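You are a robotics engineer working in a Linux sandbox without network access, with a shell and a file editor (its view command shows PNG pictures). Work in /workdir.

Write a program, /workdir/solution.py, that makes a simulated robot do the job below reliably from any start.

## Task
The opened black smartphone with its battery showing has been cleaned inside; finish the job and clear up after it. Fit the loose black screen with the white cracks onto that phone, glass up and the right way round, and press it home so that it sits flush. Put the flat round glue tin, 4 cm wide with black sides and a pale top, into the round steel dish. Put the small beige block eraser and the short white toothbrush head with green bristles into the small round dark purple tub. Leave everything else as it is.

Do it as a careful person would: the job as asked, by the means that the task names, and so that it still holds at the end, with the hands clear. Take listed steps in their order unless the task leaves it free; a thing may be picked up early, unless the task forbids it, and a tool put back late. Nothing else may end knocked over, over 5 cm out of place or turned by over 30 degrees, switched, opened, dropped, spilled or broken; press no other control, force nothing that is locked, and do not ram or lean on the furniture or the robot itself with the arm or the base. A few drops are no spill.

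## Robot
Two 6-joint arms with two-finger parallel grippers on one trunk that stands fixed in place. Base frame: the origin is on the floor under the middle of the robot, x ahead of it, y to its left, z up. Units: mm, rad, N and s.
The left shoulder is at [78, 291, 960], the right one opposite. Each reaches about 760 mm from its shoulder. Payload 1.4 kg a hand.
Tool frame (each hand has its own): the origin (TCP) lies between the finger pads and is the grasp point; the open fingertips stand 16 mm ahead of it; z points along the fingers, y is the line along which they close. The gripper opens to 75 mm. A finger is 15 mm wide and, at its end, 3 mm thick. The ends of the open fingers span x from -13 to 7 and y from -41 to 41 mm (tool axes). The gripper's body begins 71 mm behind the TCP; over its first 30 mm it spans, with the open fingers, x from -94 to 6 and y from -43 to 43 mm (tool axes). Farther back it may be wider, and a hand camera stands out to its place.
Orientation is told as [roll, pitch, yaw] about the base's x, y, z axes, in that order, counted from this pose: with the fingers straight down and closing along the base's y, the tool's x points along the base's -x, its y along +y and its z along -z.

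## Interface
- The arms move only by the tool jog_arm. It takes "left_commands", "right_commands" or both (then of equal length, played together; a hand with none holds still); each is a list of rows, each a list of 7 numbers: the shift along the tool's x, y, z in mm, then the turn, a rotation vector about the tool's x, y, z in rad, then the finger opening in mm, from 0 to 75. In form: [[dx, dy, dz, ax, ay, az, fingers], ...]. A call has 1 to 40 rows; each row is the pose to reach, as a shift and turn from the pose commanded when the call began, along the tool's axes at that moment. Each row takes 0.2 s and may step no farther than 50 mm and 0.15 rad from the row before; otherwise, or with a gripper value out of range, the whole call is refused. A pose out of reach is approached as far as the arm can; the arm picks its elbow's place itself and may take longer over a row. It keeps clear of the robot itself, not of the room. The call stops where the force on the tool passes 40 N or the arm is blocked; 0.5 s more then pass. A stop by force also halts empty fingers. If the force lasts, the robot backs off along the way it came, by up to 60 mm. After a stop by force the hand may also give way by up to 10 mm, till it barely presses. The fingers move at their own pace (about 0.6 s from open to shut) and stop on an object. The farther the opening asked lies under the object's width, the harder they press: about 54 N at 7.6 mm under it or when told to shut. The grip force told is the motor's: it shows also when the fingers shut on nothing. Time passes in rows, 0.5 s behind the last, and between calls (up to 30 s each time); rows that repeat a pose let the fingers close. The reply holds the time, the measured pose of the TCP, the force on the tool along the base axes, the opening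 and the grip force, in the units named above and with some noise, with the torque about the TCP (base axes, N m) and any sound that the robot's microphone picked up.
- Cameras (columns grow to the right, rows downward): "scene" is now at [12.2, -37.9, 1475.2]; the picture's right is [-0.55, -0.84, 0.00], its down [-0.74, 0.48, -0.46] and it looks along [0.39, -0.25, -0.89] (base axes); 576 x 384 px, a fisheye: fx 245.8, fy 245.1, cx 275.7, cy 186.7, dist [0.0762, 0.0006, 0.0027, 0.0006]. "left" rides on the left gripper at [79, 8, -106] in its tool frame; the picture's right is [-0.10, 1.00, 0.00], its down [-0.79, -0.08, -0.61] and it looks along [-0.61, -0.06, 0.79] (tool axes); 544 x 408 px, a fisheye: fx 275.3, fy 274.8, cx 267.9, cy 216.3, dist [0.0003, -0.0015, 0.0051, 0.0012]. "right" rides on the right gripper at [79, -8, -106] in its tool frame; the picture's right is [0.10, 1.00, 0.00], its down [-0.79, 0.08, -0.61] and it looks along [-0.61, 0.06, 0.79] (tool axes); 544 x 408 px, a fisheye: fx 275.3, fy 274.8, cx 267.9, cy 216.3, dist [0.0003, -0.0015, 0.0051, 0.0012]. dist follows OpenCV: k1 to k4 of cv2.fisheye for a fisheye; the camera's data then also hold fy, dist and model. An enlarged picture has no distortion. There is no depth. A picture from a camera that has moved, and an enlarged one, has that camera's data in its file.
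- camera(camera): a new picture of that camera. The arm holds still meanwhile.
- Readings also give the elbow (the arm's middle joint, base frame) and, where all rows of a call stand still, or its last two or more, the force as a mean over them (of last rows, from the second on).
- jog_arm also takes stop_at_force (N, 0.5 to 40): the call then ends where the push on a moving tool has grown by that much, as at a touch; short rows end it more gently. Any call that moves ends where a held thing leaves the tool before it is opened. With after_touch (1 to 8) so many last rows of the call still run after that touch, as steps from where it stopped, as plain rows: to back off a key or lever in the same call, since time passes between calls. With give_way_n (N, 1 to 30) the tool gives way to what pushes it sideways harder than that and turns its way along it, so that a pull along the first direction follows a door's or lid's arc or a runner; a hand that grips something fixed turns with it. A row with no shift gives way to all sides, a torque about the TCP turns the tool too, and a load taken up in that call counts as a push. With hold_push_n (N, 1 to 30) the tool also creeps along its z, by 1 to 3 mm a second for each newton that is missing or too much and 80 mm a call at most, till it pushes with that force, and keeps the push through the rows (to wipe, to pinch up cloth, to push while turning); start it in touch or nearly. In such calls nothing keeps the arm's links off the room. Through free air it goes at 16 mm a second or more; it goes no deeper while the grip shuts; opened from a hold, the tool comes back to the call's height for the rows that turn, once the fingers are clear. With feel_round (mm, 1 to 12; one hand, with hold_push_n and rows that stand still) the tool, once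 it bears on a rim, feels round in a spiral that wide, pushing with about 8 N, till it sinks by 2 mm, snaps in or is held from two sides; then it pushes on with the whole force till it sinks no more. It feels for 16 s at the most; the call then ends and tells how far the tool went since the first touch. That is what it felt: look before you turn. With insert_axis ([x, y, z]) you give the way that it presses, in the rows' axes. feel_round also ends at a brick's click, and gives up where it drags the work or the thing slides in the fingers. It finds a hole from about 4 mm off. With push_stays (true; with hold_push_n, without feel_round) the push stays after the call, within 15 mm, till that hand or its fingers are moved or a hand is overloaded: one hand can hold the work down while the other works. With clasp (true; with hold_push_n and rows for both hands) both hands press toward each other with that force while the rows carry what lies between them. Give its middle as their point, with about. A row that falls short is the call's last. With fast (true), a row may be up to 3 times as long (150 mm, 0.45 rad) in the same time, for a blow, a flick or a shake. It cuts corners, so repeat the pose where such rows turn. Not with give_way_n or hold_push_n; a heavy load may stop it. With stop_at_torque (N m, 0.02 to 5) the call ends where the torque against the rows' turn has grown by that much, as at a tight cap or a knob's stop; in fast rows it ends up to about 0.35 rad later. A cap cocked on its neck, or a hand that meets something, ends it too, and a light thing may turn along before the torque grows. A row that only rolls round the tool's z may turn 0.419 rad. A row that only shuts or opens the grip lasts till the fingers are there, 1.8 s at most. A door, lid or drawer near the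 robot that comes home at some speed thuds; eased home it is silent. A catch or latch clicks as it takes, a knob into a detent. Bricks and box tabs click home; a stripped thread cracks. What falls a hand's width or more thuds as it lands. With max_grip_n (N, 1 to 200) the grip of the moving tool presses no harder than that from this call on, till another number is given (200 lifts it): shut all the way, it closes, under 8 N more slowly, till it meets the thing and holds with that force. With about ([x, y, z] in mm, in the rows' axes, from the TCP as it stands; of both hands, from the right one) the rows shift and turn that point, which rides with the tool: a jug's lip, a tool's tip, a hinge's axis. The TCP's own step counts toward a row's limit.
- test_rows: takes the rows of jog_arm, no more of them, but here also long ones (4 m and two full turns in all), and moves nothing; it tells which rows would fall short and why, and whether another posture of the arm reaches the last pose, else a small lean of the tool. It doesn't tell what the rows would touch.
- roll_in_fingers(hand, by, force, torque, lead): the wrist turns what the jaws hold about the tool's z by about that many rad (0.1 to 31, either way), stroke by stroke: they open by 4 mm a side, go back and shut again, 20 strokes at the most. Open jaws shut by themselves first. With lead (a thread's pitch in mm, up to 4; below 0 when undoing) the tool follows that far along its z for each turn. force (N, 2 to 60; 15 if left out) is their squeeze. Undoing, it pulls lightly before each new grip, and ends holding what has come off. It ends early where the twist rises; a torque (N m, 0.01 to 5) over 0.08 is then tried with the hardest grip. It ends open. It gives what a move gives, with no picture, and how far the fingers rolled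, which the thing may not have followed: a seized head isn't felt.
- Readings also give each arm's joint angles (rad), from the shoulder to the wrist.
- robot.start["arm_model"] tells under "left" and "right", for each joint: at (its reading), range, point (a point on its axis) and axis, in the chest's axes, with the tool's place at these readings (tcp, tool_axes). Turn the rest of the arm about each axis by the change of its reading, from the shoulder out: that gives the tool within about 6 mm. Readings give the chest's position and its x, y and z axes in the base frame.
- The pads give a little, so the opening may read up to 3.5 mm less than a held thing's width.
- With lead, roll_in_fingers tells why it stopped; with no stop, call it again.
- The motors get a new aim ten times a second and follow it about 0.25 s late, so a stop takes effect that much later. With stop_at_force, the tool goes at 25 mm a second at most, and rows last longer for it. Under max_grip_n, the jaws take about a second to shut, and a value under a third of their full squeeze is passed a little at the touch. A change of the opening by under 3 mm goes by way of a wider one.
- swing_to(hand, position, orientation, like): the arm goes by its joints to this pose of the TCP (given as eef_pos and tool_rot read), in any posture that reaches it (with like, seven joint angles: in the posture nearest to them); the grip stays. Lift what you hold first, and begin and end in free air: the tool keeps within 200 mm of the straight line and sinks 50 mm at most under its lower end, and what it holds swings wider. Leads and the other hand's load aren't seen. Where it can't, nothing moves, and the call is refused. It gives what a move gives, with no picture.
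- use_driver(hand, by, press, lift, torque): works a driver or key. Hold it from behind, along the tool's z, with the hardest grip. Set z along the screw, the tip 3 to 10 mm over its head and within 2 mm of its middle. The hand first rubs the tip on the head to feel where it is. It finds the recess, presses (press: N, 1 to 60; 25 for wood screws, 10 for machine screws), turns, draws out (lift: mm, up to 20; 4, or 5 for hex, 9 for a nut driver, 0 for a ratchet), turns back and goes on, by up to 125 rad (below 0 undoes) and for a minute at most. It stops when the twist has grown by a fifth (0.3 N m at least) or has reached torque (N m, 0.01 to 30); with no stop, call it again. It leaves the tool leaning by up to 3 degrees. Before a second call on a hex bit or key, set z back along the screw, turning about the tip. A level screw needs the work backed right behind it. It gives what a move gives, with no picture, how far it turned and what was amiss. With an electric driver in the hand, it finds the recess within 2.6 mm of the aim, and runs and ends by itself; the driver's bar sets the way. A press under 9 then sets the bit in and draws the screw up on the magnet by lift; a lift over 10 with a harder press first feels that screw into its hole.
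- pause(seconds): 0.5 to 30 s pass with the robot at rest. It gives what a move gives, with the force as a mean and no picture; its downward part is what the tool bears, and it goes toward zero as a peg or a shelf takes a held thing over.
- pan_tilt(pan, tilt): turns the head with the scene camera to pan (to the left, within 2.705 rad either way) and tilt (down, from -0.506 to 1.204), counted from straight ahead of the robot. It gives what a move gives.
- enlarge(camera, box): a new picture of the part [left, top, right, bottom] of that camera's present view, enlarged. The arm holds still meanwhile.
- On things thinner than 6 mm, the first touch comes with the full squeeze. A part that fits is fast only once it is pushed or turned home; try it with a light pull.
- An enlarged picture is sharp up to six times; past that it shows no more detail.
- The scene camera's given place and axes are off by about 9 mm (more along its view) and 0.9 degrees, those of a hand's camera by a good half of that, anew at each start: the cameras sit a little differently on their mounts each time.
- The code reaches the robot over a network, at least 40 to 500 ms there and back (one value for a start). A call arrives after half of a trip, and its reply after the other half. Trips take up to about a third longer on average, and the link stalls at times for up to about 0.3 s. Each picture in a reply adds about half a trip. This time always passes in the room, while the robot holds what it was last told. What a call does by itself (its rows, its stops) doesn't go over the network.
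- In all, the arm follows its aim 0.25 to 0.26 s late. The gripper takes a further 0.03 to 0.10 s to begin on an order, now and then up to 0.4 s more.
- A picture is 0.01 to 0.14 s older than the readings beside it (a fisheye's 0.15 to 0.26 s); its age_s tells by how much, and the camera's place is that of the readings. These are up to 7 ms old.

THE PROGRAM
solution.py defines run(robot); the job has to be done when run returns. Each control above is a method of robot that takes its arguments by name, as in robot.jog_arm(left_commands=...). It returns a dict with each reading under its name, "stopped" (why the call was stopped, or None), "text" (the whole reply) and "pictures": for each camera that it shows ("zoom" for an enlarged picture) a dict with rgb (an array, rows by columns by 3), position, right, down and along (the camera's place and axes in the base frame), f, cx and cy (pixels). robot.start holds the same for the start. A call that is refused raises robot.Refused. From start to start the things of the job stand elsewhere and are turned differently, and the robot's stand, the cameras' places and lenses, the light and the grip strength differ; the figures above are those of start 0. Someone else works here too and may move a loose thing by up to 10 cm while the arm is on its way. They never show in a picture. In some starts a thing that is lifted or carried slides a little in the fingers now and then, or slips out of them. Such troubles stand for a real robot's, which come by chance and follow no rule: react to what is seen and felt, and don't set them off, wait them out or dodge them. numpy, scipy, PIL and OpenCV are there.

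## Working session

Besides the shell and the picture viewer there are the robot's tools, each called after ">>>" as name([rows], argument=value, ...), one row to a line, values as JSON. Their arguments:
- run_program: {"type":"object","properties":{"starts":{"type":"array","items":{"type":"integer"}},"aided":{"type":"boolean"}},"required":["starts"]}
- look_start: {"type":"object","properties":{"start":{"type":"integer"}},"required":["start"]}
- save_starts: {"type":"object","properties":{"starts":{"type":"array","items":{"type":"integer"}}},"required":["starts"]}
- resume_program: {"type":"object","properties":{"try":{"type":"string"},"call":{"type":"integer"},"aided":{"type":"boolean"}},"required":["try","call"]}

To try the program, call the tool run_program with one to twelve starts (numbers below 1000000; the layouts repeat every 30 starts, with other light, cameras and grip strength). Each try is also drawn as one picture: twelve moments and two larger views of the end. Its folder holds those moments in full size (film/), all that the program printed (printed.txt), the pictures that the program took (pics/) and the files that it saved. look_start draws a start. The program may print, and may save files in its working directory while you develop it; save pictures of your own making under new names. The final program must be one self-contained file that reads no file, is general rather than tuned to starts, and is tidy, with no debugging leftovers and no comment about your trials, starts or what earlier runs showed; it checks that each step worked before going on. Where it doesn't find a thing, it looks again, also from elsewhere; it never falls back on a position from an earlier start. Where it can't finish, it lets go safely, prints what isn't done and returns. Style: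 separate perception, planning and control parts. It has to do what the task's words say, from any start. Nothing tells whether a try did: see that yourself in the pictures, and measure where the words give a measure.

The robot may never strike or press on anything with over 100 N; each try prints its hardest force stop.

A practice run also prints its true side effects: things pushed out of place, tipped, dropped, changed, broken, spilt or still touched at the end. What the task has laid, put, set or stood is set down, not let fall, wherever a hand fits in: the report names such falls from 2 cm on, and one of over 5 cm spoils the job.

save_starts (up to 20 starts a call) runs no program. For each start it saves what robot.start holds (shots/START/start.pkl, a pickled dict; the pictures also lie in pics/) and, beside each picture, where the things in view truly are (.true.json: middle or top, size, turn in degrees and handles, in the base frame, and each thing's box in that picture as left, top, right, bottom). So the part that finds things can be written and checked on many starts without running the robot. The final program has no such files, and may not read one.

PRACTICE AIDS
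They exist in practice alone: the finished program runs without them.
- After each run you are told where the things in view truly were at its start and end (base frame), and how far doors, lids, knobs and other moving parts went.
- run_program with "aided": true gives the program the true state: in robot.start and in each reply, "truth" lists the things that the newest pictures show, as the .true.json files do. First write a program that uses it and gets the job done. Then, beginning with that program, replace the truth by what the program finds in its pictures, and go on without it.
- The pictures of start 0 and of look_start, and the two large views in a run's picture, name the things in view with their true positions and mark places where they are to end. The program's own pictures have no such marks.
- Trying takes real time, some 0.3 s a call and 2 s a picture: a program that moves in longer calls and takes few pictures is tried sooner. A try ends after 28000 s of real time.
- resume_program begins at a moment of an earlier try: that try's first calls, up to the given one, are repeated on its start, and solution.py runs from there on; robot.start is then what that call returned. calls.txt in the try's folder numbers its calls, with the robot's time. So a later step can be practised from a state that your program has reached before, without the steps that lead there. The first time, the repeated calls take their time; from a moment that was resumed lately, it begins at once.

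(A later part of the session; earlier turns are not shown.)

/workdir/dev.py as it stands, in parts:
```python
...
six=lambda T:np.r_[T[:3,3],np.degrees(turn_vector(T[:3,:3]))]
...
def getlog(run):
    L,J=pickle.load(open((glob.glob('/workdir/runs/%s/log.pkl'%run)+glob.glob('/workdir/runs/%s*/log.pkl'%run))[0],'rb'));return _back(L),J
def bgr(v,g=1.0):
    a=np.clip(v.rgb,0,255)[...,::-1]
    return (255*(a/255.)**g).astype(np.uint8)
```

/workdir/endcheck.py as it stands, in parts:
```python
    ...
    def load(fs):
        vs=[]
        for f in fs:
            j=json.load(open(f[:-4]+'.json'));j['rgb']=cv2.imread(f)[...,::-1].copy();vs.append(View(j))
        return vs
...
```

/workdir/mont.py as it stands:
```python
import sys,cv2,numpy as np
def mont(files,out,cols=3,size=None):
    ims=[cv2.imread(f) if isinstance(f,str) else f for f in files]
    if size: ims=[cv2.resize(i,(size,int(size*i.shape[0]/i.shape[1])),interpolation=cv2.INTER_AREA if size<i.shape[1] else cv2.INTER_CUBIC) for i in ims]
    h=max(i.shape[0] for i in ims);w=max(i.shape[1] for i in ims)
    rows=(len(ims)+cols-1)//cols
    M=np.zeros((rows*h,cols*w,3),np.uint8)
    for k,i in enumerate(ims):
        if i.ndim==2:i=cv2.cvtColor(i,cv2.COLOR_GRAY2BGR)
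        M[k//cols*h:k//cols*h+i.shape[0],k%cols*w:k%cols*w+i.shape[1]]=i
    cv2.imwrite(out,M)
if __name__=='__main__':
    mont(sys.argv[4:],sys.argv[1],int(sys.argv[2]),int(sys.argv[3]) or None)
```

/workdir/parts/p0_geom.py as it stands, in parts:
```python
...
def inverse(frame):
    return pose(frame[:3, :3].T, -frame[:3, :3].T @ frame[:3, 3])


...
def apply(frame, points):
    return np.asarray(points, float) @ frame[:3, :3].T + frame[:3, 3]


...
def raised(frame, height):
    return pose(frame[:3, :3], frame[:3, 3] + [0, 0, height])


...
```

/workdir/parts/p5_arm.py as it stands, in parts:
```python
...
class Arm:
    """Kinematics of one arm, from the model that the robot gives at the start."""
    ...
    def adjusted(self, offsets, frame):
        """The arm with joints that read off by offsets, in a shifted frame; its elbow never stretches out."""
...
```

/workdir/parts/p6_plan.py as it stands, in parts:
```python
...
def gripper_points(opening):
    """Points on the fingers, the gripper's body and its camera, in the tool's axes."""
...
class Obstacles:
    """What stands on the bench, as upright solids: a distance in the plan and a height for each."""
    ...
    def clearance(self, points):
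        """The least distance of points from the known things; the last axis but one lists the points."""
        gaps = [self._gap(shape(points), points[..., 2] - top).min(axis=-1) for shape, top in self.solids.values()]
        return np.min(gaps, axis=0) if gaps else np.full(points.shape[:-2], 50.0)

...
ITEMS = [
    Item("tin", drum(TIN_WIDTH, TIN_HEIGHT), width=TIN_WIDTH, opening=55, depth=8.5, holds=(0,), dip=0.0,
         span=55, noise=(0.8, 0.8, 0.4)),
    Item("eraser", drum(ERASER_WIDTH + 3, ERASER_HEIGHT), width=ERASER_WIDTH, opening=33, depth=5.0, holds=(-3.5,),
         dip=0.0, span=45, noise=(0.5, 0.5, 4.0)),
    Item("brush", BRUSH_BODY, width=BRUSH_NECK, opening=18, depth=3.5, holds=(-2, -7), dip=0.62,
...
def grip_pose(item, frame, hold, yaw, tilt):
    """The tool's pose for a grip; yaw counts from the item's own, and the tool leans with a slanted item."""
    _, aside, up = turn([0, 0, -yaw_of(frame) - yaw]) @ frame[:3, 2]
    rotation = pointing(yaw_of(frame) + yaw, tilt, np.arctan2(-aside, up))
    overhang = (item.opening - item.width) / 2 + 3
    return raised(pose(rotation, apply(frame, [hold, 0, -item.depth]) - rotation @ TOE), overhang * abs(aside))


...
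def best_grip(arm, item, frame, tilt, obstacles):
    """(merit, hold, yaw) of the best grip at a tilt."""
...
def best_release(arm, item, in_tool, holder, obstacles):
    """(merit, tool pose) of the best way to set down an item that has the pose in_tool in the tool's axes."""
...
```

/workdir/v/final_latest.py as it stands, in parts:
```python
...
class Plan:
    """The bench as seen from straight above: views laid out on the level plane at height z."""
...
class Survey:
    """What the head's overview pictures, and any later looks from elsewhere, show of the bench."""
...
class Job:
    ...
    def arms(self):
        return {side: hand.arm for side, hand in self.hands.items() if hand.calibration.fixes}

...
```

```bash
cd /workdir && cat > a.py <<'EOF'
from dev import *
def SAY(*a): pass
ims=[]
for run,idx,c in (('030_start0',-1,(521,45)),('030_start13',-1,(543,3)),('030_start7',4,(470,5))):
    L,J=getlog(run);T=[k[1] for k in L if k[0]=='tiles']
    p=Plan(T[idx],c,50,774,0.33);ims.append(np.ascontiguousarray(bgr(p).transpose(1,0,2)[::-1,::-1]))
import os
def handpics(run,n):
    fs=[f for f in sorted(glob.glob('runs/%s/pics/*.png'%run)) if 'left' in f or 'right' in f];return fs
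row=np.hstack(ims)
L,J=getlog('030_start7');S=[k for k in L if k[0]=='sight' and k[1]=='eraser']
r2=[np.ascontiguousarray(bgr(Plan([k[2]],k[4][:3,3],50,772,0.33)).transpose(1,0,2)[::-1,::-1]) for k in S[1:4]]
cv2.imwrite('v/m.png',np.vstack([row,np.hstack(r2)]))
L,J=getlog('030_start5')
for i,j in enumerate(J):
    side,cmd,joints,sag,f,raw,read,fc,tq=j
    if side=='right' and i>60: print(i,'cmd',cmd.round(2),'j',joints.round(2),'pos',read[:3,3].round(0),'f',np.round(f,0))
start=pickle.load(open('shots/5/start.pkl','rb'));print(Arm(start,'right').limits.T)
EOF
python3 a.py; sed -n '/LANDED eraser/,$p' runs/030_start7/say.txt | grep -v -E '^(locate|  cal|bare|  scores)' | cut -c1-170 | sed -E 's/SURVEY screen [^]]*\] tin [^]]*\]/S/' | head -40; sed -n '/PLAN screen/,/PLAN tin/p' runs/030_start8/say.txt | grep -v -E '^(locate|  cal|bare|  scores)' | cut -c1-190 | head -24
```

```text
81 cmd [ 0.7   0.82  1.17  0.67  1.01 -0.7 ] j [ 0.7   0.81  1.17  0.68  1.02 -0.69] pos [430.  95. 881.] f [-6. -4. -0.]
82 cmd [ 0.69  0.87  1.26  0.53  1.01 -0.71] j [ 0.7   0.87  1.23  0.55  1.01 -0.71] pos [436.  96. 841.] f [-1. -1.  1.]
83 cmd [ 0.68  0.93  1.31  0.41  1.01 -0.7 ] j [ 0.68  0.91  1.29  0.41  1.   -0.7 ] pos [445.  98. 814.] f [ 0. -1.  5.]
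84 cmd [ 0.69  0.93  1.32  0.42  1.01 -0.71] j [ 0.68  0.91  1.29  0.41  1.01 -0.71] pos [446.  98. 814.] f [ 0. -1.  5.]
85 cmd [ 0.69  0.93  1.32  0.42  1.01 -0.7 ] j [ 0.68  0.91  1.29  0.41  1.01 -0.71] pos [446.  98. 813.] f [-1. -2.  5.]
86 cmd [ 0.7   0.93  1.32  0.42  1.01 -0.7 ] j [ 0.69  0.91  1.29  0.4   1.01 -0.71] pos [446.  98. 813.] f [ 2. -0.  4.]
87 cmd [ 0.7   0.93  1.33  0.42  1.01 -0.7 ] j [ 0.69  0.91  1.3   0.39  1.02 -0.71] pos [447.  98. 812.] f [ 0. -2.  5.]
88 cmd [ 0.7   0.94  1.33  0.43  1.01 -0.7 ] j [ 0.69  0.91  1.29  0.4   1.01 -0.71] pos [447.  98. 812.] f [-0. -2.  4.]
89 cmd [ 0.7   0.92  1.35  0.41  1.01 -0.69] j [ 0.68  0.91  1.3   0.38  1.02 -0.71] pos [448.  98. 811.] f [6. 0. 3.]
90 cmd [ 0.7   0.94  1.33  0.43  1.   -0.7 ] j [ 0.68  0.91  1.31  0.37  1.02 -0.71] pos [448.  98. 810.] f [ 0. -2.  4.]
91 cmd [ 0.7   0.94  1.33  0.43  1.   -0.7 ] j [ 0.69  0.91  1.3   0.38  1.02 -0.71] pos [448.  98. 810.] f [-2. -3.  4.]
92 cmd [ 0.7   0.96  1.34  0.41  1.   -0.7 ] j [ 0.7   0.95  1.32  0.39  1.01 -0.71] pos [430.  96. 785.] f [ 1. -1.  3.]
93 cmd [ 0.7   0.94  1.34  0.41  1.01 -0.7 ] j [ 0.7   0.94  1.32  0.39  1.01 -0.71] pos [431.  96. 786.] f [3. 2. 0.]
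94 cmd [ 0.69  0.93  1.34  0.41  1.01 -0.7 ] j [ 0.7   0.94  1.32  0.39  1.01 -0.71] pos [432.  95. 786.] f [-0.  1. -1.]
95 cmd [ 0.69  0.95  1.32  0.43  1.   -0.71] j [ 0.7   0.94  1.31  0.42  1.   -0.71] pos [429.  93. 786.] f [-5. -3.  1.]
96 cmd [ 0.69  0.93  1.34  0.4   1.01 -0.7 ] j [ 0.7   0.94  1.32  0.41  1.   -0.71] pos [430.  93. 786.] f [3. 2. 0.]
97 cmd [ 0.69  0.95  1.32  0.42  1.01 -0.71] j [ 0.69  0.94  1.31  0.42  1.01 -0.71] pos [429.  92. 786.] f [-2. -2.  1.]
98 cmd [ 0.69  0.95  1.32  0.42  1.01 -0.71] j [ 0.69  0.95  1.31  0.42  1.01 -0.71] pos [430.  92. 786.] f [0. 0. 2.]
99 cmd [0.93 0.84 1.35 0.43 1.55 0.1 ] j [0.93 0.83 1.35 0.42 1.55 0.08] pos [377. 133. 821.] f [-3. -5.  1.]
100 cmd [0.93 0.84 1.35 0.43 1.55 0.1 ] j [0.93 0.83 1.34 0.43 1.55 0.08] pos [377. 134. 821.] f [-3. -5.  2.]
101 cmd [ 0.69  0.89  1.28  0.54  1.01 -0.71] j [ 0.7   0.88  1.28  0.55  1.01 -0.7 ] pos [422.  90. 820.] f [-5. -3.  0.]
102 cmd [ 0.69  0.95  1.33  0.42  1.   -0.71] j [ 0.7   0.94  1.31  0.45  1.01 -0.71] pos [423.  90. 786.] f [0. 1. 3.]
103 cmd [ 0.69  0.95  1.33  0.42  1.   -0.71] j [ 0.7   0.94  1.31  0.45  1.   -0.71] pos [424.  90. 786.] f [-2. -1.  2.]
104 cmd [ 0.7   0.83  1.22  0.65  1.   -0.7 ] j [ 0.7   0.85  1.22  0.65  1.01 -0.71] pos [419.  89. 845.] f [-0.  0. -3.]
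105 cmd [-0.   -0.36  1.41  1.36  1.57  0.01] j [ 0.01 -0.36  1.42  1.34  1.57  0.  ] pos [ 301. -298. 1172.] f [1. 1. 1.]
[[-2.583 -1.536  0.035 -1.536  0.035 -2.059]
 [ 3.019  2.059  3.054  1.536  3.107  2.059]]
LANDED eraser=([465, -5, 774], 8, 90, [760, 788])
HALTED dropped eraser
S brush [506  62 766 -42] tub [378  62 797   0] dish [643  -2 812   0]
S brush [506  62 766 -42] tub [378  62 797   0] dish [643  -2 812   0]
S brush [506  62 766 -42] tub [378  62 797   0] dish [643  -2 812   0]
S brush [506  62 766 -42] tub [378  62 797   0] dish [643  -2 812   0]
S brush [506  62 766 -42] tub [378  62 797   0] dish [643  -2 812   0]
S brush [506  62 766 -42] tub [378  62 797   0] dish [643  -2 812   0] eraser [457  13 772   0]
PLAN eraser ('right', np.float64(1.46), 0.2, 0)
HALTED the eraser is not where it was
S brush [506  62 766 -42] tub [378  62 797   0] dish [643  -2 812   0]
S brush [506  62 766 -42] tub [378  62 797   0] dish [643  -2 812   0]
S brush [506  62 766 -42] tub [378  62 797   0] dish [643  -2 812   0]
S brush [506  62 766 -42] tub [378  62 797   0] dish [643  -2 812   0]
S brush [506  62 766 -42] tub [378  62 797   0] dish [643  -2 812   0]
S brush [506  62 766 -42] tub [378  62 797   0] dish [643  -2 812   0] eraser [457  13 772   0]
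PLAN eraser ('right', np.float64(1.46), 0.35, 1)
HALTED the eraser is not where it was
S brush [506  62 766 -42] tub [378  62 797   0] dish [643  -2 812   0]
S brush [506  62 766 -42] tub [378  62 797   0] dish [643  -2 812   0]
S brush [506  62 766 -42] tub [378  62 797   0] dish [643  -2 812   0]
S brush [506  62 766 -42] tub [378  62 797   0] dish [643  -2 812   0]
S brush [506  62 766 -42] tub [378  62 797   0] dish [643  -2 812   0]
S brush [506  62 766 -42] tub [378  62 797   0] dish [643  -2 812   0] eraser [457  13 772   0]
PLAN eraser ('right', np.float64(1.46), 0.5, 2)
HALTED the eraser is not where it was
S brush [506  62 766 -42] tub [378  62 797   0] dish [643  -2 812   0]
S brush [506  62 766 -42] tub [378  62 797   0] dish [643  -2 812   0]
S brush [506  62 766 -42] tub [378  62 797   0] dish [643  -2 812   0]
S brush [506  62 766 -42] tub [378  62 797   0] dish [643  -2 812   0]
S brush [506  62 766 -42] tub [378  62 797   0] dish [643  -2 812   0]
S brush [506  62 766 -42] tub [378  62 797   0] dish [643  -2 812   0] eraser [457  14 772   0]
PLAN eraser ('right', np.float64(1.46), 0.2, 2)
sight eraser d [-5.7 -5.4 10.2] mis 3.4
close [ 0.7 -2.2 -0. ]
at grip [ 0.9 -0.5  3. ] toe [449.4   5.8 774.1] eraser=([465, -5, 774], 8, 90, [760, 788])
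width 22.0 eraser=([461, -5, 774], 6, 90, [760, 789])
carried [375.9  64.5 812. ] eraser=([388, 51, 808], -77, 81, [794, 823])
holder tub [-0.8  5.8  0. ]
lowered [-1.8 -0.5 -1.2] [376.4  67.6 791. ] low 784.5153919117964 eraser=([389, 55, 788], -78, 81, [774, 803]) tub=([389, 49, 780], -90, 2, [763, 797])
PLAN screen ('right', 0.0) [322.1 -42.7 766.3   0.    0.   87.7] [397.6 -47.1 770.   -0.    0.   86. ]
see [ 70 100] ds [-0.2 -0.4  0.3  1.6  0.3  0.2] dp [-0.1 -0.3 -0.4  0.1] rel [-0.9 75.6 -3.   1.7  0.5  1.9]
see [72 98] ds [ 0.1  0.3  0.5  0.3  0.2 -0.1] dp [ 0.3  0.2 -0.3  0.2] rel [-0.9 75.6 -2.2  1.9  0.8  1.7]
on glass [ 0.9  0.6 -0.1]
see [ 70 100] ds [-0.1  0.3  0.1 -0.   0.2  0. ] dp [-0.1  0.2  0.2  0.2] rel [-0.7 75.8 -2.3  1.9  0.9  1.6]
closing at [1.1 1.5 4. ] phone=([409, -44, 766], -93, 0, [763, 770]) screen=([333, -40, 765], -92, 1, [763, 767])
width 69.2
see [61 90] ds [ 0.8 -0.   1.5 -0.1  0.8 -0. ] dp [-0.  -0.4 -0.7  0.1] rel [-1.  76.2 12.7  2.1  2.1  1.4]
see [95  0] ds [ 0.2 -0.9 -1.2  0.4 -0.8  0.2] dp [0. 0. 0. 0.] rel [-8.5  0.  12.3  0.8 -0.6  0.2]
held [  0.6  -0.9 -11.7   0.3  -0.1   0.1] phone=([409, -44, 766], -93, 0, [763, 770]) screen=([406, -52, 779], -93, 1, [776, 782])
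see [ 92 100] ds [ 0.2  0.3 -0.6 -0.  -0.3  0.1] dp [1.8 0.6 1.2 0.2] rel [10.4  0.7  8.1  0.4 -0.4  0. ]
see [ 93 100] ds [-0.2 -0.   0.1 -0.  -0.1 -0.1] dp [-1.6 -1.6  0.2 -0.2] rel [1.4 2.4 5.2 0.2 0.2 0.1]
see [94 98] ds [-0.3 -0.1 -0.  -0.1 -0.2 -0. ] dp [ 0.3  0.2  0.1 -0. ] rel [-0.5  0.3  5.5  0.1 -0.   0. ]
down phone=([409, -44, 766], -93, 0, [763, 770]) screen=([408, -44, 774], -93, 1, [772, 776])
laid phone=([409, -44, 766], -93, 0, [763, 770]) screen=([406, -44, 771], -92, 0, [769, 772])
pressed 0 [-0.5 -1.9  2.3] [-0.8, -1.1, 3.1] phone=([409, -44, 766], -93, 0, [763, 770]) screen=([406, -44, 771], -92, 0, [769, 772])
pressed 0 [-0.6 -1.8  2.7] [-1.3, -1.0, 6.1] phone=([409, -44, 766], -93, 0, [763, 770]) screen=([406, -44, 771], -92, 0, [769, 772])
SURVEY screen [398 -47 772  86] tin [391  82 774   0] eraser [522 -61 772   0] brush [460  92 766 -44] tub [318  87 797   0] dish [595  29 812   0]
PLAN screen ('right', 0.0) [396.3 -46.1 772.    0.    0.   87. ] [398.8 -46.6 770.    0.    0.   86.5]
see [97 99] ds [-1.   2.3  1.3  1.1 -0.1  0.7] dp [-0.4  1.5  0.9 -0.4] rel [-0.3  3.3  2.4  1.1  0.   1.6]
see [97 93] ds [ 0.6 -0.9 -0.3  0.   0.  -0. ] dp [ 0.8 -1.  -0.1 -0.2] rel [-0.4  3.4  2.1  1.  -0.2  1.8]
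on glass [-0.  -0.2 -0.1]
see [97 95] ds [ 0.1  0.1  0.1 -0.   0.1  0. ] dp [0.1 0.3 0.4 0.2] rel [-0.4  3.2  1.8  0.9 -0.3  1.6]
closing at [0.3 0.3 3. ] phone=([409, -44, 766], -93, 0, [763, 770]) screen=([406, -44, 771], -92, 0, [769, 772])
```

View /workdir/v/m.png

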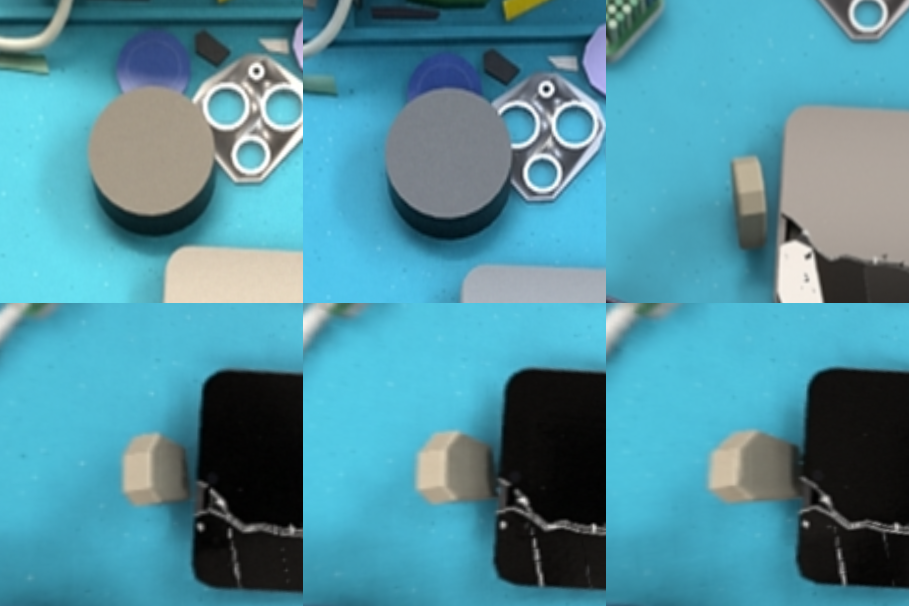

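```bash
cd /workdir && cat > a.py <<'EOF'
from dev import *
def SAY(*a): pass
L,J=getlog('030_start5');T=[k[1] for k in L if k[0]=='tiles']
S=[k for k in L if k[0]=='sight' and k[1]=='eraser'][1]
i=[n for n,k in enumerate(L) if k is S][0];tiles=[k[1] for k in L[:i] if k[0]=='tiles'][-1]
s=Survey(tiles);item=ITEMS[1];ob=Obstacles(s,'eraser')
C=[k for k in L if k[0]=='close' and k[1]=='eraser'][1]
for nm,F in (('mapped',s.things['eraser']),('close',C[5])):
    G=grip_pose(item,F,-3.5,1.62,0.7);P=apply(G,gripper_points(33))
    print(nm,six(F)[:3],'clear',ob.clearance(P),[round(float(ob.clearance(apply(raised(G,h),gripper_points(33)))),1) for h in (5,10,20,26)])
    d=np.array([ob.clearance(p[None]) for p in P]);print(gripper_points(33)[np.argsort(d)[:3]],np.sort(d)[:3])
start=pickle.load(open('shots/5/start.pkl','rb'));arms={h:Arm(start,h).adjusted(np.zeros(6),np.eye(4)) for h in('left','right')}
for side in arms:
    for tilt in (0.2,0.35,0.5,0.6,0.7,0.78):
        m,hold,yaw=best_grip(arms[side],item,s.things['eraser'],tilt,ob)
        if m>-np.inf:
            G=grip_pose(item,s.things['eraser'],hold,yaw,tilt)
            print(side,tilt,round(m,1),round(yaw,2),round(float(ob.clearance(apply(G,gripper_points(33)))),1),round(best_release(arms[side],item,inverse(G)@s.things['eraser'],s.things['tub'],ob)[0],1))
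G=[k for k in L if k[0]=='grasp' and k[1]=='eraser'][1]
cv2.imwrite('v/m.png',np.hstack([bgr(C[2]),bgr(G[2])]))
import collections
sg=[]
for d in sorted(glob.glob('runs/02[89]_start*')):
    L_,J_=pickle.load(open(d+'/log.pkl','rb'));sg+= [j[3] for j in J_]
print(np.percentile(np.array(sg)*1000,[0,1,50,99,100],axis=0).round(0)); print((np.array([j[3] for j in J[81:101]])*1000).round(0)[::3])
EOF
python3 a.py
```

```text
mapped [439.45   98.159 772.   ] clear 5.979263214746702 [6.0, 6.0, 6.3, 6.8]
[[-14.208  18.      6.   ]
 [-10.725  18.     10.   ]
 [-17.223  18.      2.   ]] [5.979 6.038 6.161]
close [440.105  96.581 773.163] clear 7.494035626763186 [7.5, 7.5, 7.9, 8.6]
[[-14.208  18.      6.   ]
 [-10.725  18.     10.   ]
 [-17.223  18.      2.   ]] [7.494 7.554 7.68 ]
left 0.2 3.9 -1.49 3.5 1.9
left 0.35 1.8 -1.29 1.8 1.9
left 0.5 -4.8 0.51 -2.4 2.6
left 0.6 -4.8 0.71 -1.6 2.4
left 0.7 -4.9 0.71 -2.1 2.3
left 0.78 -5.0 0.71 -2.4 2.2
right 0.35 4.2 1.01 2.8 2.0
right 0.5 4.4 1.21 4.4 1.9
right 0.6 4.6 1.81 5.4 1.9
right 0.7 5.0 1.61 5.9 1.8
right 0.78 5.2 1.61 6.8 1.7
[[ -6. -10. -19. -11.  -6.  -4.]
 [ -4.  -7. -12.  -8.  -4.  -3.]
 [ -1.   1.  -0.  -1.   0.   0.]
 [  3.   8.   8.   7.   6.   4.]
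 [  5.  11.   9.  12.   7.   6.]]
[[-1.  2. -3.  2. -0. -0.]
 [-1.  0.  6. -2. -0.  0.]
 [ 3.  6. 12.  4. -1.  3.]
 [ 6. 10. 18. 10. -3.  6.]
 [ 8. 13. 20. 14. -7.  6.]
 [ 4.  9. 18. 14. -4.  7.]
 [ 2.  7. 17. 10. -3.  7.]]
```

View /workdir/v/m.png

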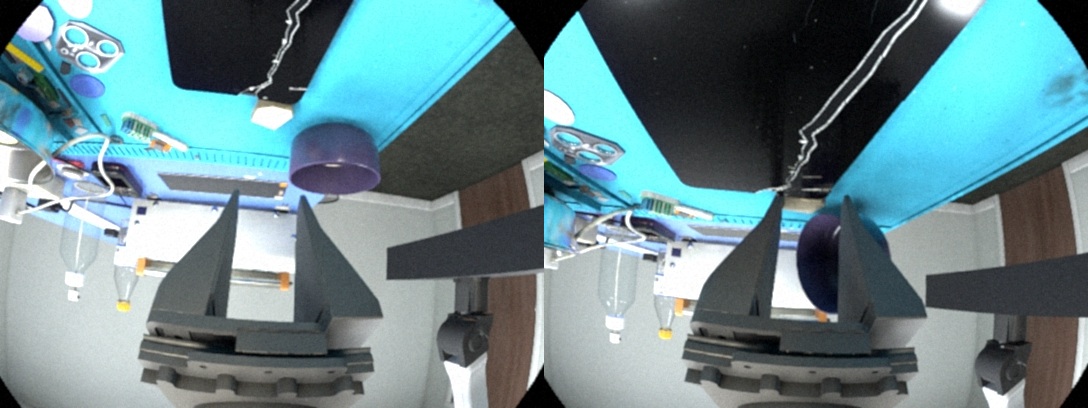

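```bash
cd /workdir && ls && wc -l parts/* && cat mk.sh mkfinal.sh x_drop.py brief.sh
```

```text
__pycache__
a.py
b.py
brief.sh
dev.py
ed.py
endcheck.py
mk.sh
mkfinal.sh
mont.py
parts
pics
runs
shots
solution.py
start0
t1.py
t10.py
t11.py
t2.py
t3.py
t4.py
t5.py
t6.py
t7.py
t8.py
t9.py
tab.py
tplan.py
v
x_drop.py
   101 parts/base0.py
    21 parts/e1.py
    32 parts/e2.py
    27 parts/e3.py
    36 parts/e4.py
    72 parts/e5.py
    88 parts/e6.py
    34 parts/e7.py
    20 parts/e8.py
    98 parts/p0_geom.py
    95 parts/p1_view.py
   119 parts/p2_outline.py
   139 parts/p3_locate.py
   367 parts/p4_find.py
   102 parts/p5_arm.py
   258 parts/p6_plan.py
   270 parts/p7_hand.py
   421 parts/p8_job.py
    44 parts/x_debug.py
  2344 total
#!/bin/bash
cd /workdir; cat parts/p[0-9]*.py parts/x_debug.py "$@" > solution.py; python3 -m py_compile solution.py
#!/bin/bash
cd /workdir; cat parts/p[0-9]*.py | grep -v '#dbg *$' > solution.py; python3 -m py_compile solution.py && cp solution.py v/final_latest.py; wc -l solution.py

_carry=Stowing.carry;_dropped=set()
DROP=('tin','eraser','brush')
def _carry2(self,goal):
    n=self.item.name
    if n not in DROP or n in _dropped: return _carry(self,goal)
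    _dropped.add(n)
    rng=np.random.default_rng(int(abs(self.hand.robot.start['left_eef_pos'][0]*1000+self.hand.robot.start['right_eef_pos'][1]*77))+len(n))
    way=self.obstacles.way(self.hand.pose(),goal,np.vstack([gripper_points(self.item.width),self.held]))
    k=max(2,int(len(way)*rng.uniform(0.2,0.85)))
    self.hand.move(*way[:k],pace=18)
    SAY('DROP',n,apply(self.hand.pose(),self.held).mean(0))
    self.hand.fingers(self.item.width+9,rows=4)
    self.hand.fingers(0,rows=4)
    SAY('LANDED',TR(self.hand,n))
    raise Halted('dropped '+n)
Stowing.carry=_carry2
#!/bin/bash
# brief.sh run-number: condensed trace
for r in /workdir/runs/$1_start*; do echo "== ${r##*/}"; grep -E '^(calib|HALTED|!!|closing|width|pressed|lowered|close: )' $r/say.txt | grep -v 'held thing left.*\[' | sed -E 's/ (phone|tin|eraser|brush|tub|dish|screen)=.*//; s/\[ +/[/g; s/ +/ /g; s/(calib [0-9.]+).*/\1/; s/(lowered \[[^]]*\]).*/\1/; s/(pressed [0-9]).*/\1/; s/!! [0-9.]+ None//' | cut -c1-70 | tr '\n' '|'; echo; done
```

```bash
cd /workdir && cat parts/p0_geom.py parts/p1_view.py parts/p2_outline.py parts/p3_locate.py
```

```text
"""Fits a cracked screen onto an opened phone, then puts a glue tin, an eraser and a brush head away.

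Perception maps the bench with the head's camera, and places the hands' cameras on that map.
Planning chooses an arm, a grip and a clear way for each thing.
Control moves the soft arms by sight, checks every step, and starts a step over where it went wrong.
Lengths are in mm, angles in rad, and poses are 4 x 4 matrices.
"""

import copy
import itertools
from dataclasses import dataclass

import cv2
import numpy as np
from scipy.ndimage import gaussian_filter1d, map_coordinates
from scipy.optimize import least_squares, linprog
from scipy.spatial.transform import Rotation


# ======================================================================
# Geometry
# ======================================================================

DOWN = np.diag([-1.0, 1.0, -1.0])


def pose(rotation=None, position=(0, 0, 0)):
    result = np.eye(4)
    if rotation is not None:
        result[:3, :3] = rotation
    result[:3, 3] = position
    return result


def inverse(frame):
    return pose(frame[:3, :3].T, -frame[:3, :3].T @ frame[:3, 3])


def turn(vector):
    return cv2.Rodrigues(np.asarray(vector, float))[0]


def turn_vector(rotation):
    return Rotation.from_matrix(rotation).as_rotvec()


def step(six):
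    """The pose made of a shift (first three numbers) and a rotation vector."""
    return pose(turn(six[3:]), six[:3])


def apply(frame, points):
    return np.asarray(points, float) @ frame[:3, :3].T + frame[:3, 3]


def level(x, y, z, yaw=0.0):
    return pose(turn([0, 0, yaw]), (x, y, z))


def raised(frame, height):
    return pose(frame[:3, :3], frame[:3, 3] + [0, 0, height])


def slid(frame, eye, z):
    """A pose moved along the line of sight from an eye to the height z."""
    return pose(frame[:3, :3], eye + (frame[:3, 3] - eye) * (z - eye[2]) / (frame[2, 3] - eye[2]))


def apart(a, b):
    """How far apart two poses are in the plan."""
    return float(np.linalg.norm(a[:2, 3] - b[:2, 3]))


def distance(a, b):
    """How far apart two poses are, in mm; a turn counts as the sweep of a long lever."""
    return max(np.linalg.norm(b[:3, 3] - a[:3, 3]), 250 * np.linalg.norm(turn_vector(b[:3, :3] @ a[:3, :3].T)))


def between(a, b, part):
    spin = turn_vector(b[:3, :3] @ a[:3, :3].T)
    return pose(turn(spin * part) @ a[:3, :3], a[:3, 3] + (b[:3, 3] - a[:3, 3]) * part)


def yaw_of(frame):
    return float(np.arctan2(frame[1, 0], frame[0, 0]))


def wrap(angle, period=2 * np.pi):
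    return (angle + period / 2) % period - period / 2


def heading(angle):
    return np.array([np.cos(angle), np.sin(angle), 0.0])


def pointing(yaw, tilt=0.0, lean=0.0):
    """Tool axes: fingers down, tilted forward about the closing line, leant sideways, then yawed."""
    return turn([0, 0, yaw]) @ turn([lean, 0, 0]) @ turn([0, -tilt, 0]) @ DOWN


# ======================================================================
# Perception: cameras
# ======================================================================

class View:
    """A picture with its lens and the camera's pose."""

    def __init__(self, picture):
        self.rgb = np.asarray(picture["rgb"], np.uint8)
        self.focal = np.array([picture["f"], picture.get("fy", picture["f"])], float)
        self.dist = picture.get("dist") if picture.get("model") == "fisheye" else None
        self.centre = np.array([picture["cx"], picture["cy"]], float) - (0 if self.dist is None else 0.5)
        axes = np.array([picture["right"], picture["down"], picture["along"]], float).T
        self.pose = pose(Rotation.from_matrix(axes).as_matrix(), picture["position"])
        self.usable = np.ones(self.rgb.shape[:2], np.uint8)

    def counted_from(self, frame):
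        """The same view, with its pose told in the axes of another pose."""
        view = copy.copy(self)
        view.pose = inverse(frame) @ self.pose
        return view

    def _bend(self, angle):
        return 1 + sum(k * angle ** (2 * i + 2) for i, k in enumerate(self.dist))

    def pixels(self, local):
        """Pixels of points given in the camera's own axes."""
        if self.dist is None:
            flat = local[..., :2] / np.maximum(local[..., 2:], 1e-3)
        else:
            radius = np.maximum(np.hypot(local[..., 0], local[..., 1]), 1e-9)
            angle = np.arctan2(radius, local[..., 2])
            flat = local[..., :2] * (angle * self._bend(angle) / radius)[..., None]
        return flat * self.focal + self.centre

    def project(self, points):
        return self.pixels(apply(inverse(self.pose), points))

    def rays(self, pixels):
        """Unit directions of pixels in the camera's own axes."""
        flat = (np.asarray(pixels, float) - self.centre) / self.focal
        radius = np.maximum(np.linalg.norm(flat, axis=-1, keepdims=True), 1e-9)
        if self.dist is None:
            angle = np.arctan(radius)
        else:
            angle = radius
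            for _ in range(12):
                angle = radius / self._bend(angle)
        return np.concatenate([flat / radius * np.sin(angle), np.cos(angle)], axis=-1)

    def on_plane(self, pixels, z):
        rays = self.rays(pixels) @ self.pose[:3, :3].T
        return self.pose[:3, 3] + rays * ((z - self.pose[2, 3]) / rays[..., 2])[..., None]

    def sees(self, pixels):
        height, width = self.usable.shape
        u, v = np.round(np.clip(pixels, -1, 1e4)).astype(int).T
        inside = (u > 0) & (u < width - 1) & (v > 0) & (v < height - 1)
        return inside & (self.usable[np.clip(v, 0, height - 1), np.clip(u, 0, width - 1)] > 0)

    def colours(self, pixels):
        where = [pixels[..., 1], pixels[..., 0]]
        return np.stack([map_coordinates(self.rgb[..., c], where, order=1, mode="nearest", output=float)
                         for c in range(3)], axis=-1)


class Plan:
    """The bench as seen from straight above: views laid out on the level plane at height z."""

    def __init__(self, views, centre, half, z, grain):
        self.z, self.grain = z, grain
        half = np.broadcast_to(half, 2)
        self.origin = np.asarray(centre[:2], float) - half
        columns, rows = np.round(2 * half / grain).astype(int)
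        self.points = self.places(np.stack(np.meshgrid(np.arange(columns), np.arange(rows)), axis=-1))
        total, weights = np.zeros((rows, columns, 3), np.float32), np.zeros((rows, columns), np.float32)
        for view in views:
            pixels = view.project(self.points).astype(np.float32)
            inside = cv2.distanceTransform(np.pad(view.usable, 1), cv2.DIST_L2, 3)[1:-1, 1:-1]
            weight = cv2.remap(np.clip(inside - 2, 0, 25), pixels, None, cv2.INTER_LINEAR)
            span = np.median(np.linalg.norm(np.diff(pixels, axis=1), axis=2)[weight[:, 1:] > 0]) if weight[:, 1:].any() else 0
            rgb = cv2.GaussianBlur(view.rgb, (0, 0), 0.4 * span) if span > 1.3 else view.rgb
            total += cv2.remap(rgb, pixels, None, cv2.INTER_LINEAR) * weight[..., None]
            weights += weight
        self.seen = weights > 0
        self.rgb = total / np.maximum(weights, 1e-6)[..., None]

    def places(self, cells):
        flat = self.origin + np.asarray(cells, float) * self.grain
        return np.concatenate([flat, np.full(flat.shape[:-1] + (1,), self.z)], axis=-1)

    def cells(self, points):
        return (np.asarray(points, float)[..., :2] - self.origin) / self.grain


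# ======================================================================
# Perception: fitting known outlines to edges
# ======================================================================

class Outline:
    """Points along a thing's visible edges, with the way along and the way out at each."""

    def __init__(self, points, along, outward):
        self.points, self.along, self.outward = (np.asarray(a, float) for a in (points, along, outward))

    @classmethod
    def polyline(cls, corners, outward, spacing=1.5):
        points, along = [], []
        for a, b in zip(np.asarray(corners, float), np.asarray(corners, float)[1:]):
            count = max(1, int(np.linalg.norm(b - a) / spacing))
            points += [a + (b - a) * (i + 0.5) / count for i in range(count)]
            along += [(b - a) / np.linalg.norm(b - a)] * count
        return cls(points, along, [outward] * len(points))

    @classmethod
    def ellipse(cls, length, width, count=96):
        angle = np.linspace(0, 2 * np.pi, count, endpoint=False)
        c, s, zero = np.cos(angle), np.sin(angle), np.zeros(count)
        return cls(np.c_[c * length / 2, s * width / 2, zero], np.c_[-s, c, zero], np.c_[c, s, zero])

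    @classmethod
    def rectangle(cls, length, width, corner):
        """A rectangle with rounded corners."""
        a, b = length / 2, width / 2
        arcs = cls.ellipse(2 * corner, 2 * corner, 64)
        arcs.points += np.sign(arcs.outward + 1e-9) * [a - corner, b - corner, 0]
        parts = [arcs]
        for sign in (1, -1):
            parts.append(cls.polyline([(corner - a, sign * b, 0), (a - corner, sign * b, 0)], (0, sign, 0), 2.0))
            parts.append(cls.polyline([(sign * a, corner - b, 0), (sign * a, b - corner, 0)], (sign, 0, 0), 1.0))
        return cls.joined(parts)

    @classmethod
    def joined(cls, parts):
        return cls(*(np.vstack([getattr(p, name) for p in parts]) for name in ("points", "along", "outward")))

    def where(self, keep):
        return Outline(self.points[keep], self.along[keep], self.outward[keep])


@dataclass
class Edges:
    """What a view shows near each point of an outline."""

    pixels: np.ndarray
    normals: np.ndarray
    scale: np.ndarray     # pixels to a mm, along the normal
    noise: np.ndarray     # in pixels
    seen: np.ndarray
    found: np.ndarray


def find_edges(view, outline, frame, reach, outside):
    """Seeks the edge within reach mm of an outline at a pose; outside rates colours higher beyond the thing."""
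    spot = view.project(apply(frame, outline.points))
    along = view.project(apply(frame, outline.points + 0.2 * outline.along)) - spot
    along /= np.linalg.norm(along, axis=1, keepdims=True) + 1e-9
    normal = along[:, ::-1] * [1, -1]
    scale = 5 * np.sum(normal * (view.project(apply(frame, outline.points + 0.2 * outline.outward)) - spot), axis=1)
    normal *= np.where(scale < 0, -1, 1)[:, None]
    reach = max(2.0, reach * view.focal[0] / np.linalg.norm(apply(frame, outline.points) - view.pose[:3, 3], axis=1).mean())
    offsets = np.arange(-reach - 3, reach + 3.01, 0.5)
    lines = spot[:, None] + offsets[:, None] * normal[:, None]
    colours = np.mean([view.colours(lines + side * along[:, None]) for side in (-1.2, 0, 1.2)], axis=0)
    slope = gaussian_filter1d(outside(colours), 2.0, axis=1, order=1)
    nearness = np.where(np.abs(offsets) <= reach, 1 - 0.5 * (offsets / reach) ** 2, 0)
    best = np.clip(np.argmax(slope * nearness, axis=1), 1, len(offsets) - 2)
    rows = np.arange(len(best))
    before, peak, after = slope[rows, best - 1], slope[rows, best], slope[rows, best + 1]
    shift = np.clip(0.5 * (before - after) / np.minimum(before - 2 * peak + after, -1e-6), -1, 1)
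    edge = spot + (offsets[best] + 0.5 * shift)[:, None] * normal
    seen = view.sees(spot) & view.sees(edge)
    return Edges(edge, normal, np.abs(scale), np.full(len(edge), max(0.4, 0.1 * reach)), seen, seen & (peak > 1.5))


def robust_fit(misses, change, spread):
    """Refines the numbers that make misses, counted in their own errors, small; wild ones hardly count."""
    for _ in range(4):
        weight = 1 / (3 * (1 + (misses(change) / 2) ** 2))
        change = least_squares(lambda x: np.r_[misses(x) * weight, x / spread], change, x_scale=spread, max_nfev=3).x
    return change


def fit_outline(sightings, frame, spread, reaches, outside):
    """Moves a thing's pose till its outline lies on the edges in (view, outline) pairs.

    spread says how far the pose may be off, as a shift and turn in the thing's own axes;
    reaches are the search widths in mm. Returns the pose and the share of the outline found.
    """
    change, share = np.zeros(6), 0.0
    for reach in reaches:
        edges = [find_edges(view, outline, frame @ step(change), reach, outside) for view, outline in sightings]
        noise = np.concatenate([edge.noise[edge.found] for edge in edges])
        if len(noise) < 12:
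            return frame, 0.0

        def misses(six):
            return np.concatenate([
                np.sum((view.project(apply(frame @ step(six), outline.points)) - edge.pixels) * edge.normals, axis=1)[edge.found]
                for (view, outline), edge in zip(sightings, edges)])

        change = robust_fit(lambda six: misses(six) / noise, change, np.asarray(spread, float))
        share = float(np.sum(np.abs(misses(change)) < 1.2) / sum(edge.seen.sum() for edge in edges))
    return frame @ step(change), share


def brightness(colours):
    return colours.mean(axis=-1)


def cyanness(colours):
    return (colours[..., 1] + colours[..., 2]) / 2 - colours[..., 0]


# ======================================================================
# Perception: where a hand truly is
# ======================================================================

MAT = 763.0
CLUTTER = MAT + 4.0

# Silhouette of a finger in the tool's axes: (x, z) along the back edge of its
# pad, and (thickness, z) along the outer edge of its front.
FINGER_BACK = [(-4.8, 16), (-12.7, 8), (-22.5, -5), (-32.0, -20), (-42.0, -35)]
FINGER_SIDE = [(2.9, 14), (7.6, -12.9), (12.5, -25), (20.8, -45)]
FINGER_FRONT, FINGER_END, FINGER_BEVEL = 7.0, 16.0, 0.45


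def finger_outline(opening):
    parts = []
    for side in (1, -1):
        pad = side * (opening / 2 + FINGER_BEVEL)
        back = [(FINGER_FRONT - 2, pad, FINGER_END)] + [(x, pad, z) for x, z in FINGER_BACK]
        outer = [(FINGER_FRONT, side * (opening / 2 + y), z) for y, z in FINGER_SIDE]
        end = [(FINGER_FRONT - 1.05, side * (opening / 2 + y), FINGER_END) for y in (0.3, 2.2)]
        parts += [Outline.polyline(back, (0, -side, 0)), Outline.polyline(outer, (0, side, 0)),
                  Outline.polyline(end, (0, 0, 1), 0.3)]
    return Outline.joined(parts)


def blank(view, points, margin=4):
    """Marks the hull of points, given in the camera's axes, as not showing the bench."""
    edges = np.vstack([np.linspace(a, b, 6) for a in points for b in points])
    if view.dist is None:
        edges = edges[edges[:, 2] > 8]
    hull = cv2.convexHull(np.clip(view.pixels(edges), -5000, 5000).astype(np.int32))
    cv2.fillConvexPoly(view.usable, hull, 0)
    cv2.polylines(view.usable, [hull], True, 0, max(1, int(margin * view.focal[0] / 140)))


def blank_gripper(view, mount, opening):
    """Blanks the fingers and the gripper's body in a hand camera's view; mount is the camera in the tool."""
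    solids = [[(x, y, z) for x in (-94, 6) for y in (-75, 75) for z in (-68, -90)]]
    for side in (1, -1):
        for thickness, low, back, high in ((3, 16, -24, -13), (8, -13, -80, -70)):
            wide = 8 if high > -20 else 32
            solids.append([(x, side * (opening / 2 + y), low) for x in (7, -13 if low > 0 else -28) for y in (0, thickness)]
                          + [(x, side * (opening / 2 + y), high) for x in (7, back - 4) for y in (0, wide)])
    for solid in solids:
        blank(view, apply(inverse(mount), solid))
    if view.dist is not None:
        height, width = view.usable.shape
        u, v = np.meshgrid(np.arange(width), np.arange(height))
        view.usable[np.hypot(u - view.centre[0], v - view.centre[1]) > view.focal[0]] = 0


def flattened(plan):
    """A plan's colours with slow changes of light taken out."""
    seen = plan.seen.astype(np.float32)
    root = np.sqrt(plan.rgb + 4) * seen[..., None]
    mean = cv2.GaussianBlur(root, (0, 0), 6 / plan.grain) / (cv2.GaussianBlur(seen, (0, 0), 6 / plan.grain) + 1e-4)[..., None]
    return cv2.GaussianBlur((root - mean) * seen[..., None], (0, 0), 0.7)


class BenchMap:
    """The head camera's plan of the bench, against which hand cameras find their true pose."""

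    GRAIN = 0.7

    def __init__(self, views, centre, half):
        self.eye = views[0].pose[:3, 3]
        self.plan = Plan(views, centre, half, CLUTTER, self.GRAIN)
        self.detail = flattened(self.plan)

    def _matches(self, view, reach, patch, count):
        """Pairs of a pixel in the view and the place on the map that looks the same."""
        ahead = view.pose[:3, 3] + 0.4 * (view.pose[2, 3] - MAT) * view.pose[:3, 2]
        local = Plan([view], ahead, min(260, 130 + 0.6 * (view.pose[2, 3] - MAT)), CLUTTER, self.GRAIN)
        detail = flattened(local)
        half, reach = int(patch / self.GRAIN), int(reach / self.GRAIN) + 1
        clear = cv2.erode(local.seen.astype(np.uint8), np.ones((2 * half + 3,) * 2, np.uint8), borderValue=0)
        corners = cv2.goodFeaturesToTrack(detail.sum(axis=2), count, 0.002, 0.8 * half, mask=clear, blockSize=half)
        pixels, places = [], []
        for u, v in np.zeros((0, 2), int) if corners is None else corners.reshape(-1, 2).astype(int):
            place = local.places((u, v))
            a, b = np.round(self.plan.cells(place)).astype(int)
            left, top = max(a - half - reach, 0), max(b - half - reach, 0)
            window = self.detail[top:max(b + half + reach + 1, 0), left:max(a + half + reach + 1, 0)]
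            if min(window.shape[:2]) < 2 * half + 4:
                continue
            score = cv2.matchTemplate(window, detail[v - half:v + half + 1, u - half:u + half + 1], cv2.TM_CCOEFF_NORMED)
            j, i = np.unravel_index(np.argmax(score), score.shape)
            if score[j, i] < 0.55 or not (0 < i < score.shape[1] - 1 and 0 < j < score.shape[0] - 1):
                continue
            near = score[j - 1:j + 2, i - 1:i + 2]
            slope = np.array([near[1, 2] - near[1, 0], near[2, 1] - near[0, 1]]) / 2
            twist = (near[2, 2] - near[2, 0] - near[0, 2] + near[0, 0]) / 4
            bend = np.array([[near[1, 2] - 2 * near[1, 1] + near[1, 0], twist],
                             [twist, near[2, 1] - 2 * near[1, 1] + near[0, 1]]])
            if np.linalg.eigvalsh(bend)[1] > -0.004:
                continue
            cell = np.array([left + i + half, top + j + half]) - np.clip(np.linalg.solve(bend, slope), -1, 1)
            pixels.append(view.project(place))
            places.append(self.plan.places(cell))
        return np.array(pixels).reshape(-1, 2), np.array(places).reshape(-1, 3)

    def _misses(self, camera, rays, places):
        """How far matches miss across their line of parallax, and the height that explains the rest."""
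        rays = rays @ camera[:3, :3].T
        slopes = rays[:, :2] / rays[:, 2:]
        miss = camera[:2, 3] + slopes * (CLUTTER - camera[2, 3]) - places[:, :2]
        parallax = (places[:, :2] - self.eye[:2]) / (CLUTTER - self.eye[2]) - slopes
        size = np.linalg.norm(parallax, axis=1) + 1e-6
        across = (miss[:, 0] * parallax[:, 1] - miss[:, 1] * parallax[:, 0]) / size
        return across, np.sum(miss * parallax, axis=1) / size, size

    def locate(self, view, rough):
        """The true pose of a hand's view, or None where too few matches agree; rough allows for large errors."""
        view, start = copy.copy(view), view.pose
        spread = np.array([20, 20, 10, 0.06, 0.06, 0.06] if rough else [4, 4, 3, 0.015, 0.015, 0.015])
        for reach, patch, noise in ((70 if rough else 18, 16, 2.0), (9, 10, 0.7), (6, 7, 0.3)):
            pixels, places = self._matches(view, reach, patch, 120 if reach > 10 else 300)
            if reach > 10 and len(pixels) >= 8:
                seen = view.on_plane(pixels, CLUTTER)[:, :2].copy()
                keep = cv2.estimateAffine2D(seen, places[:, :2].copy(), ransacReprojThreshold=5.0)[1].ravel() > 0
                pixels, places = pixels[keep], places[keep]
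            if len(pixels) < 8:
                return None
            rays = view.rays(pixels)

            def scaled(change):
                across, along, size = self._misses(start @ step(change), rays, places)
                return np.r_[across / noise, along / np.hypot(noise, 2.5 * size), change / spread]

            guess = inverse(start) @ view.pose
            fit = least_squares(scaled, np.r_[guess[:3, 3], turn_vector(guess[:3, :3])], x_scale=spread, loss="soft_l1")
            fit = least_squares(scaled, fit.x, x_scale=spread, loss="cauchy")
            view.pose = start @ step(fit.x)
        agreeing = np.sum(np.abs(fit.fun[:-6]).reshape(2, -1).max(axis=0) < 2)
        SAY('locate', agreeing, six(inverse(start) @ view.pose))  #dbg
        return view.pose if agreeing >= 60 else None
```

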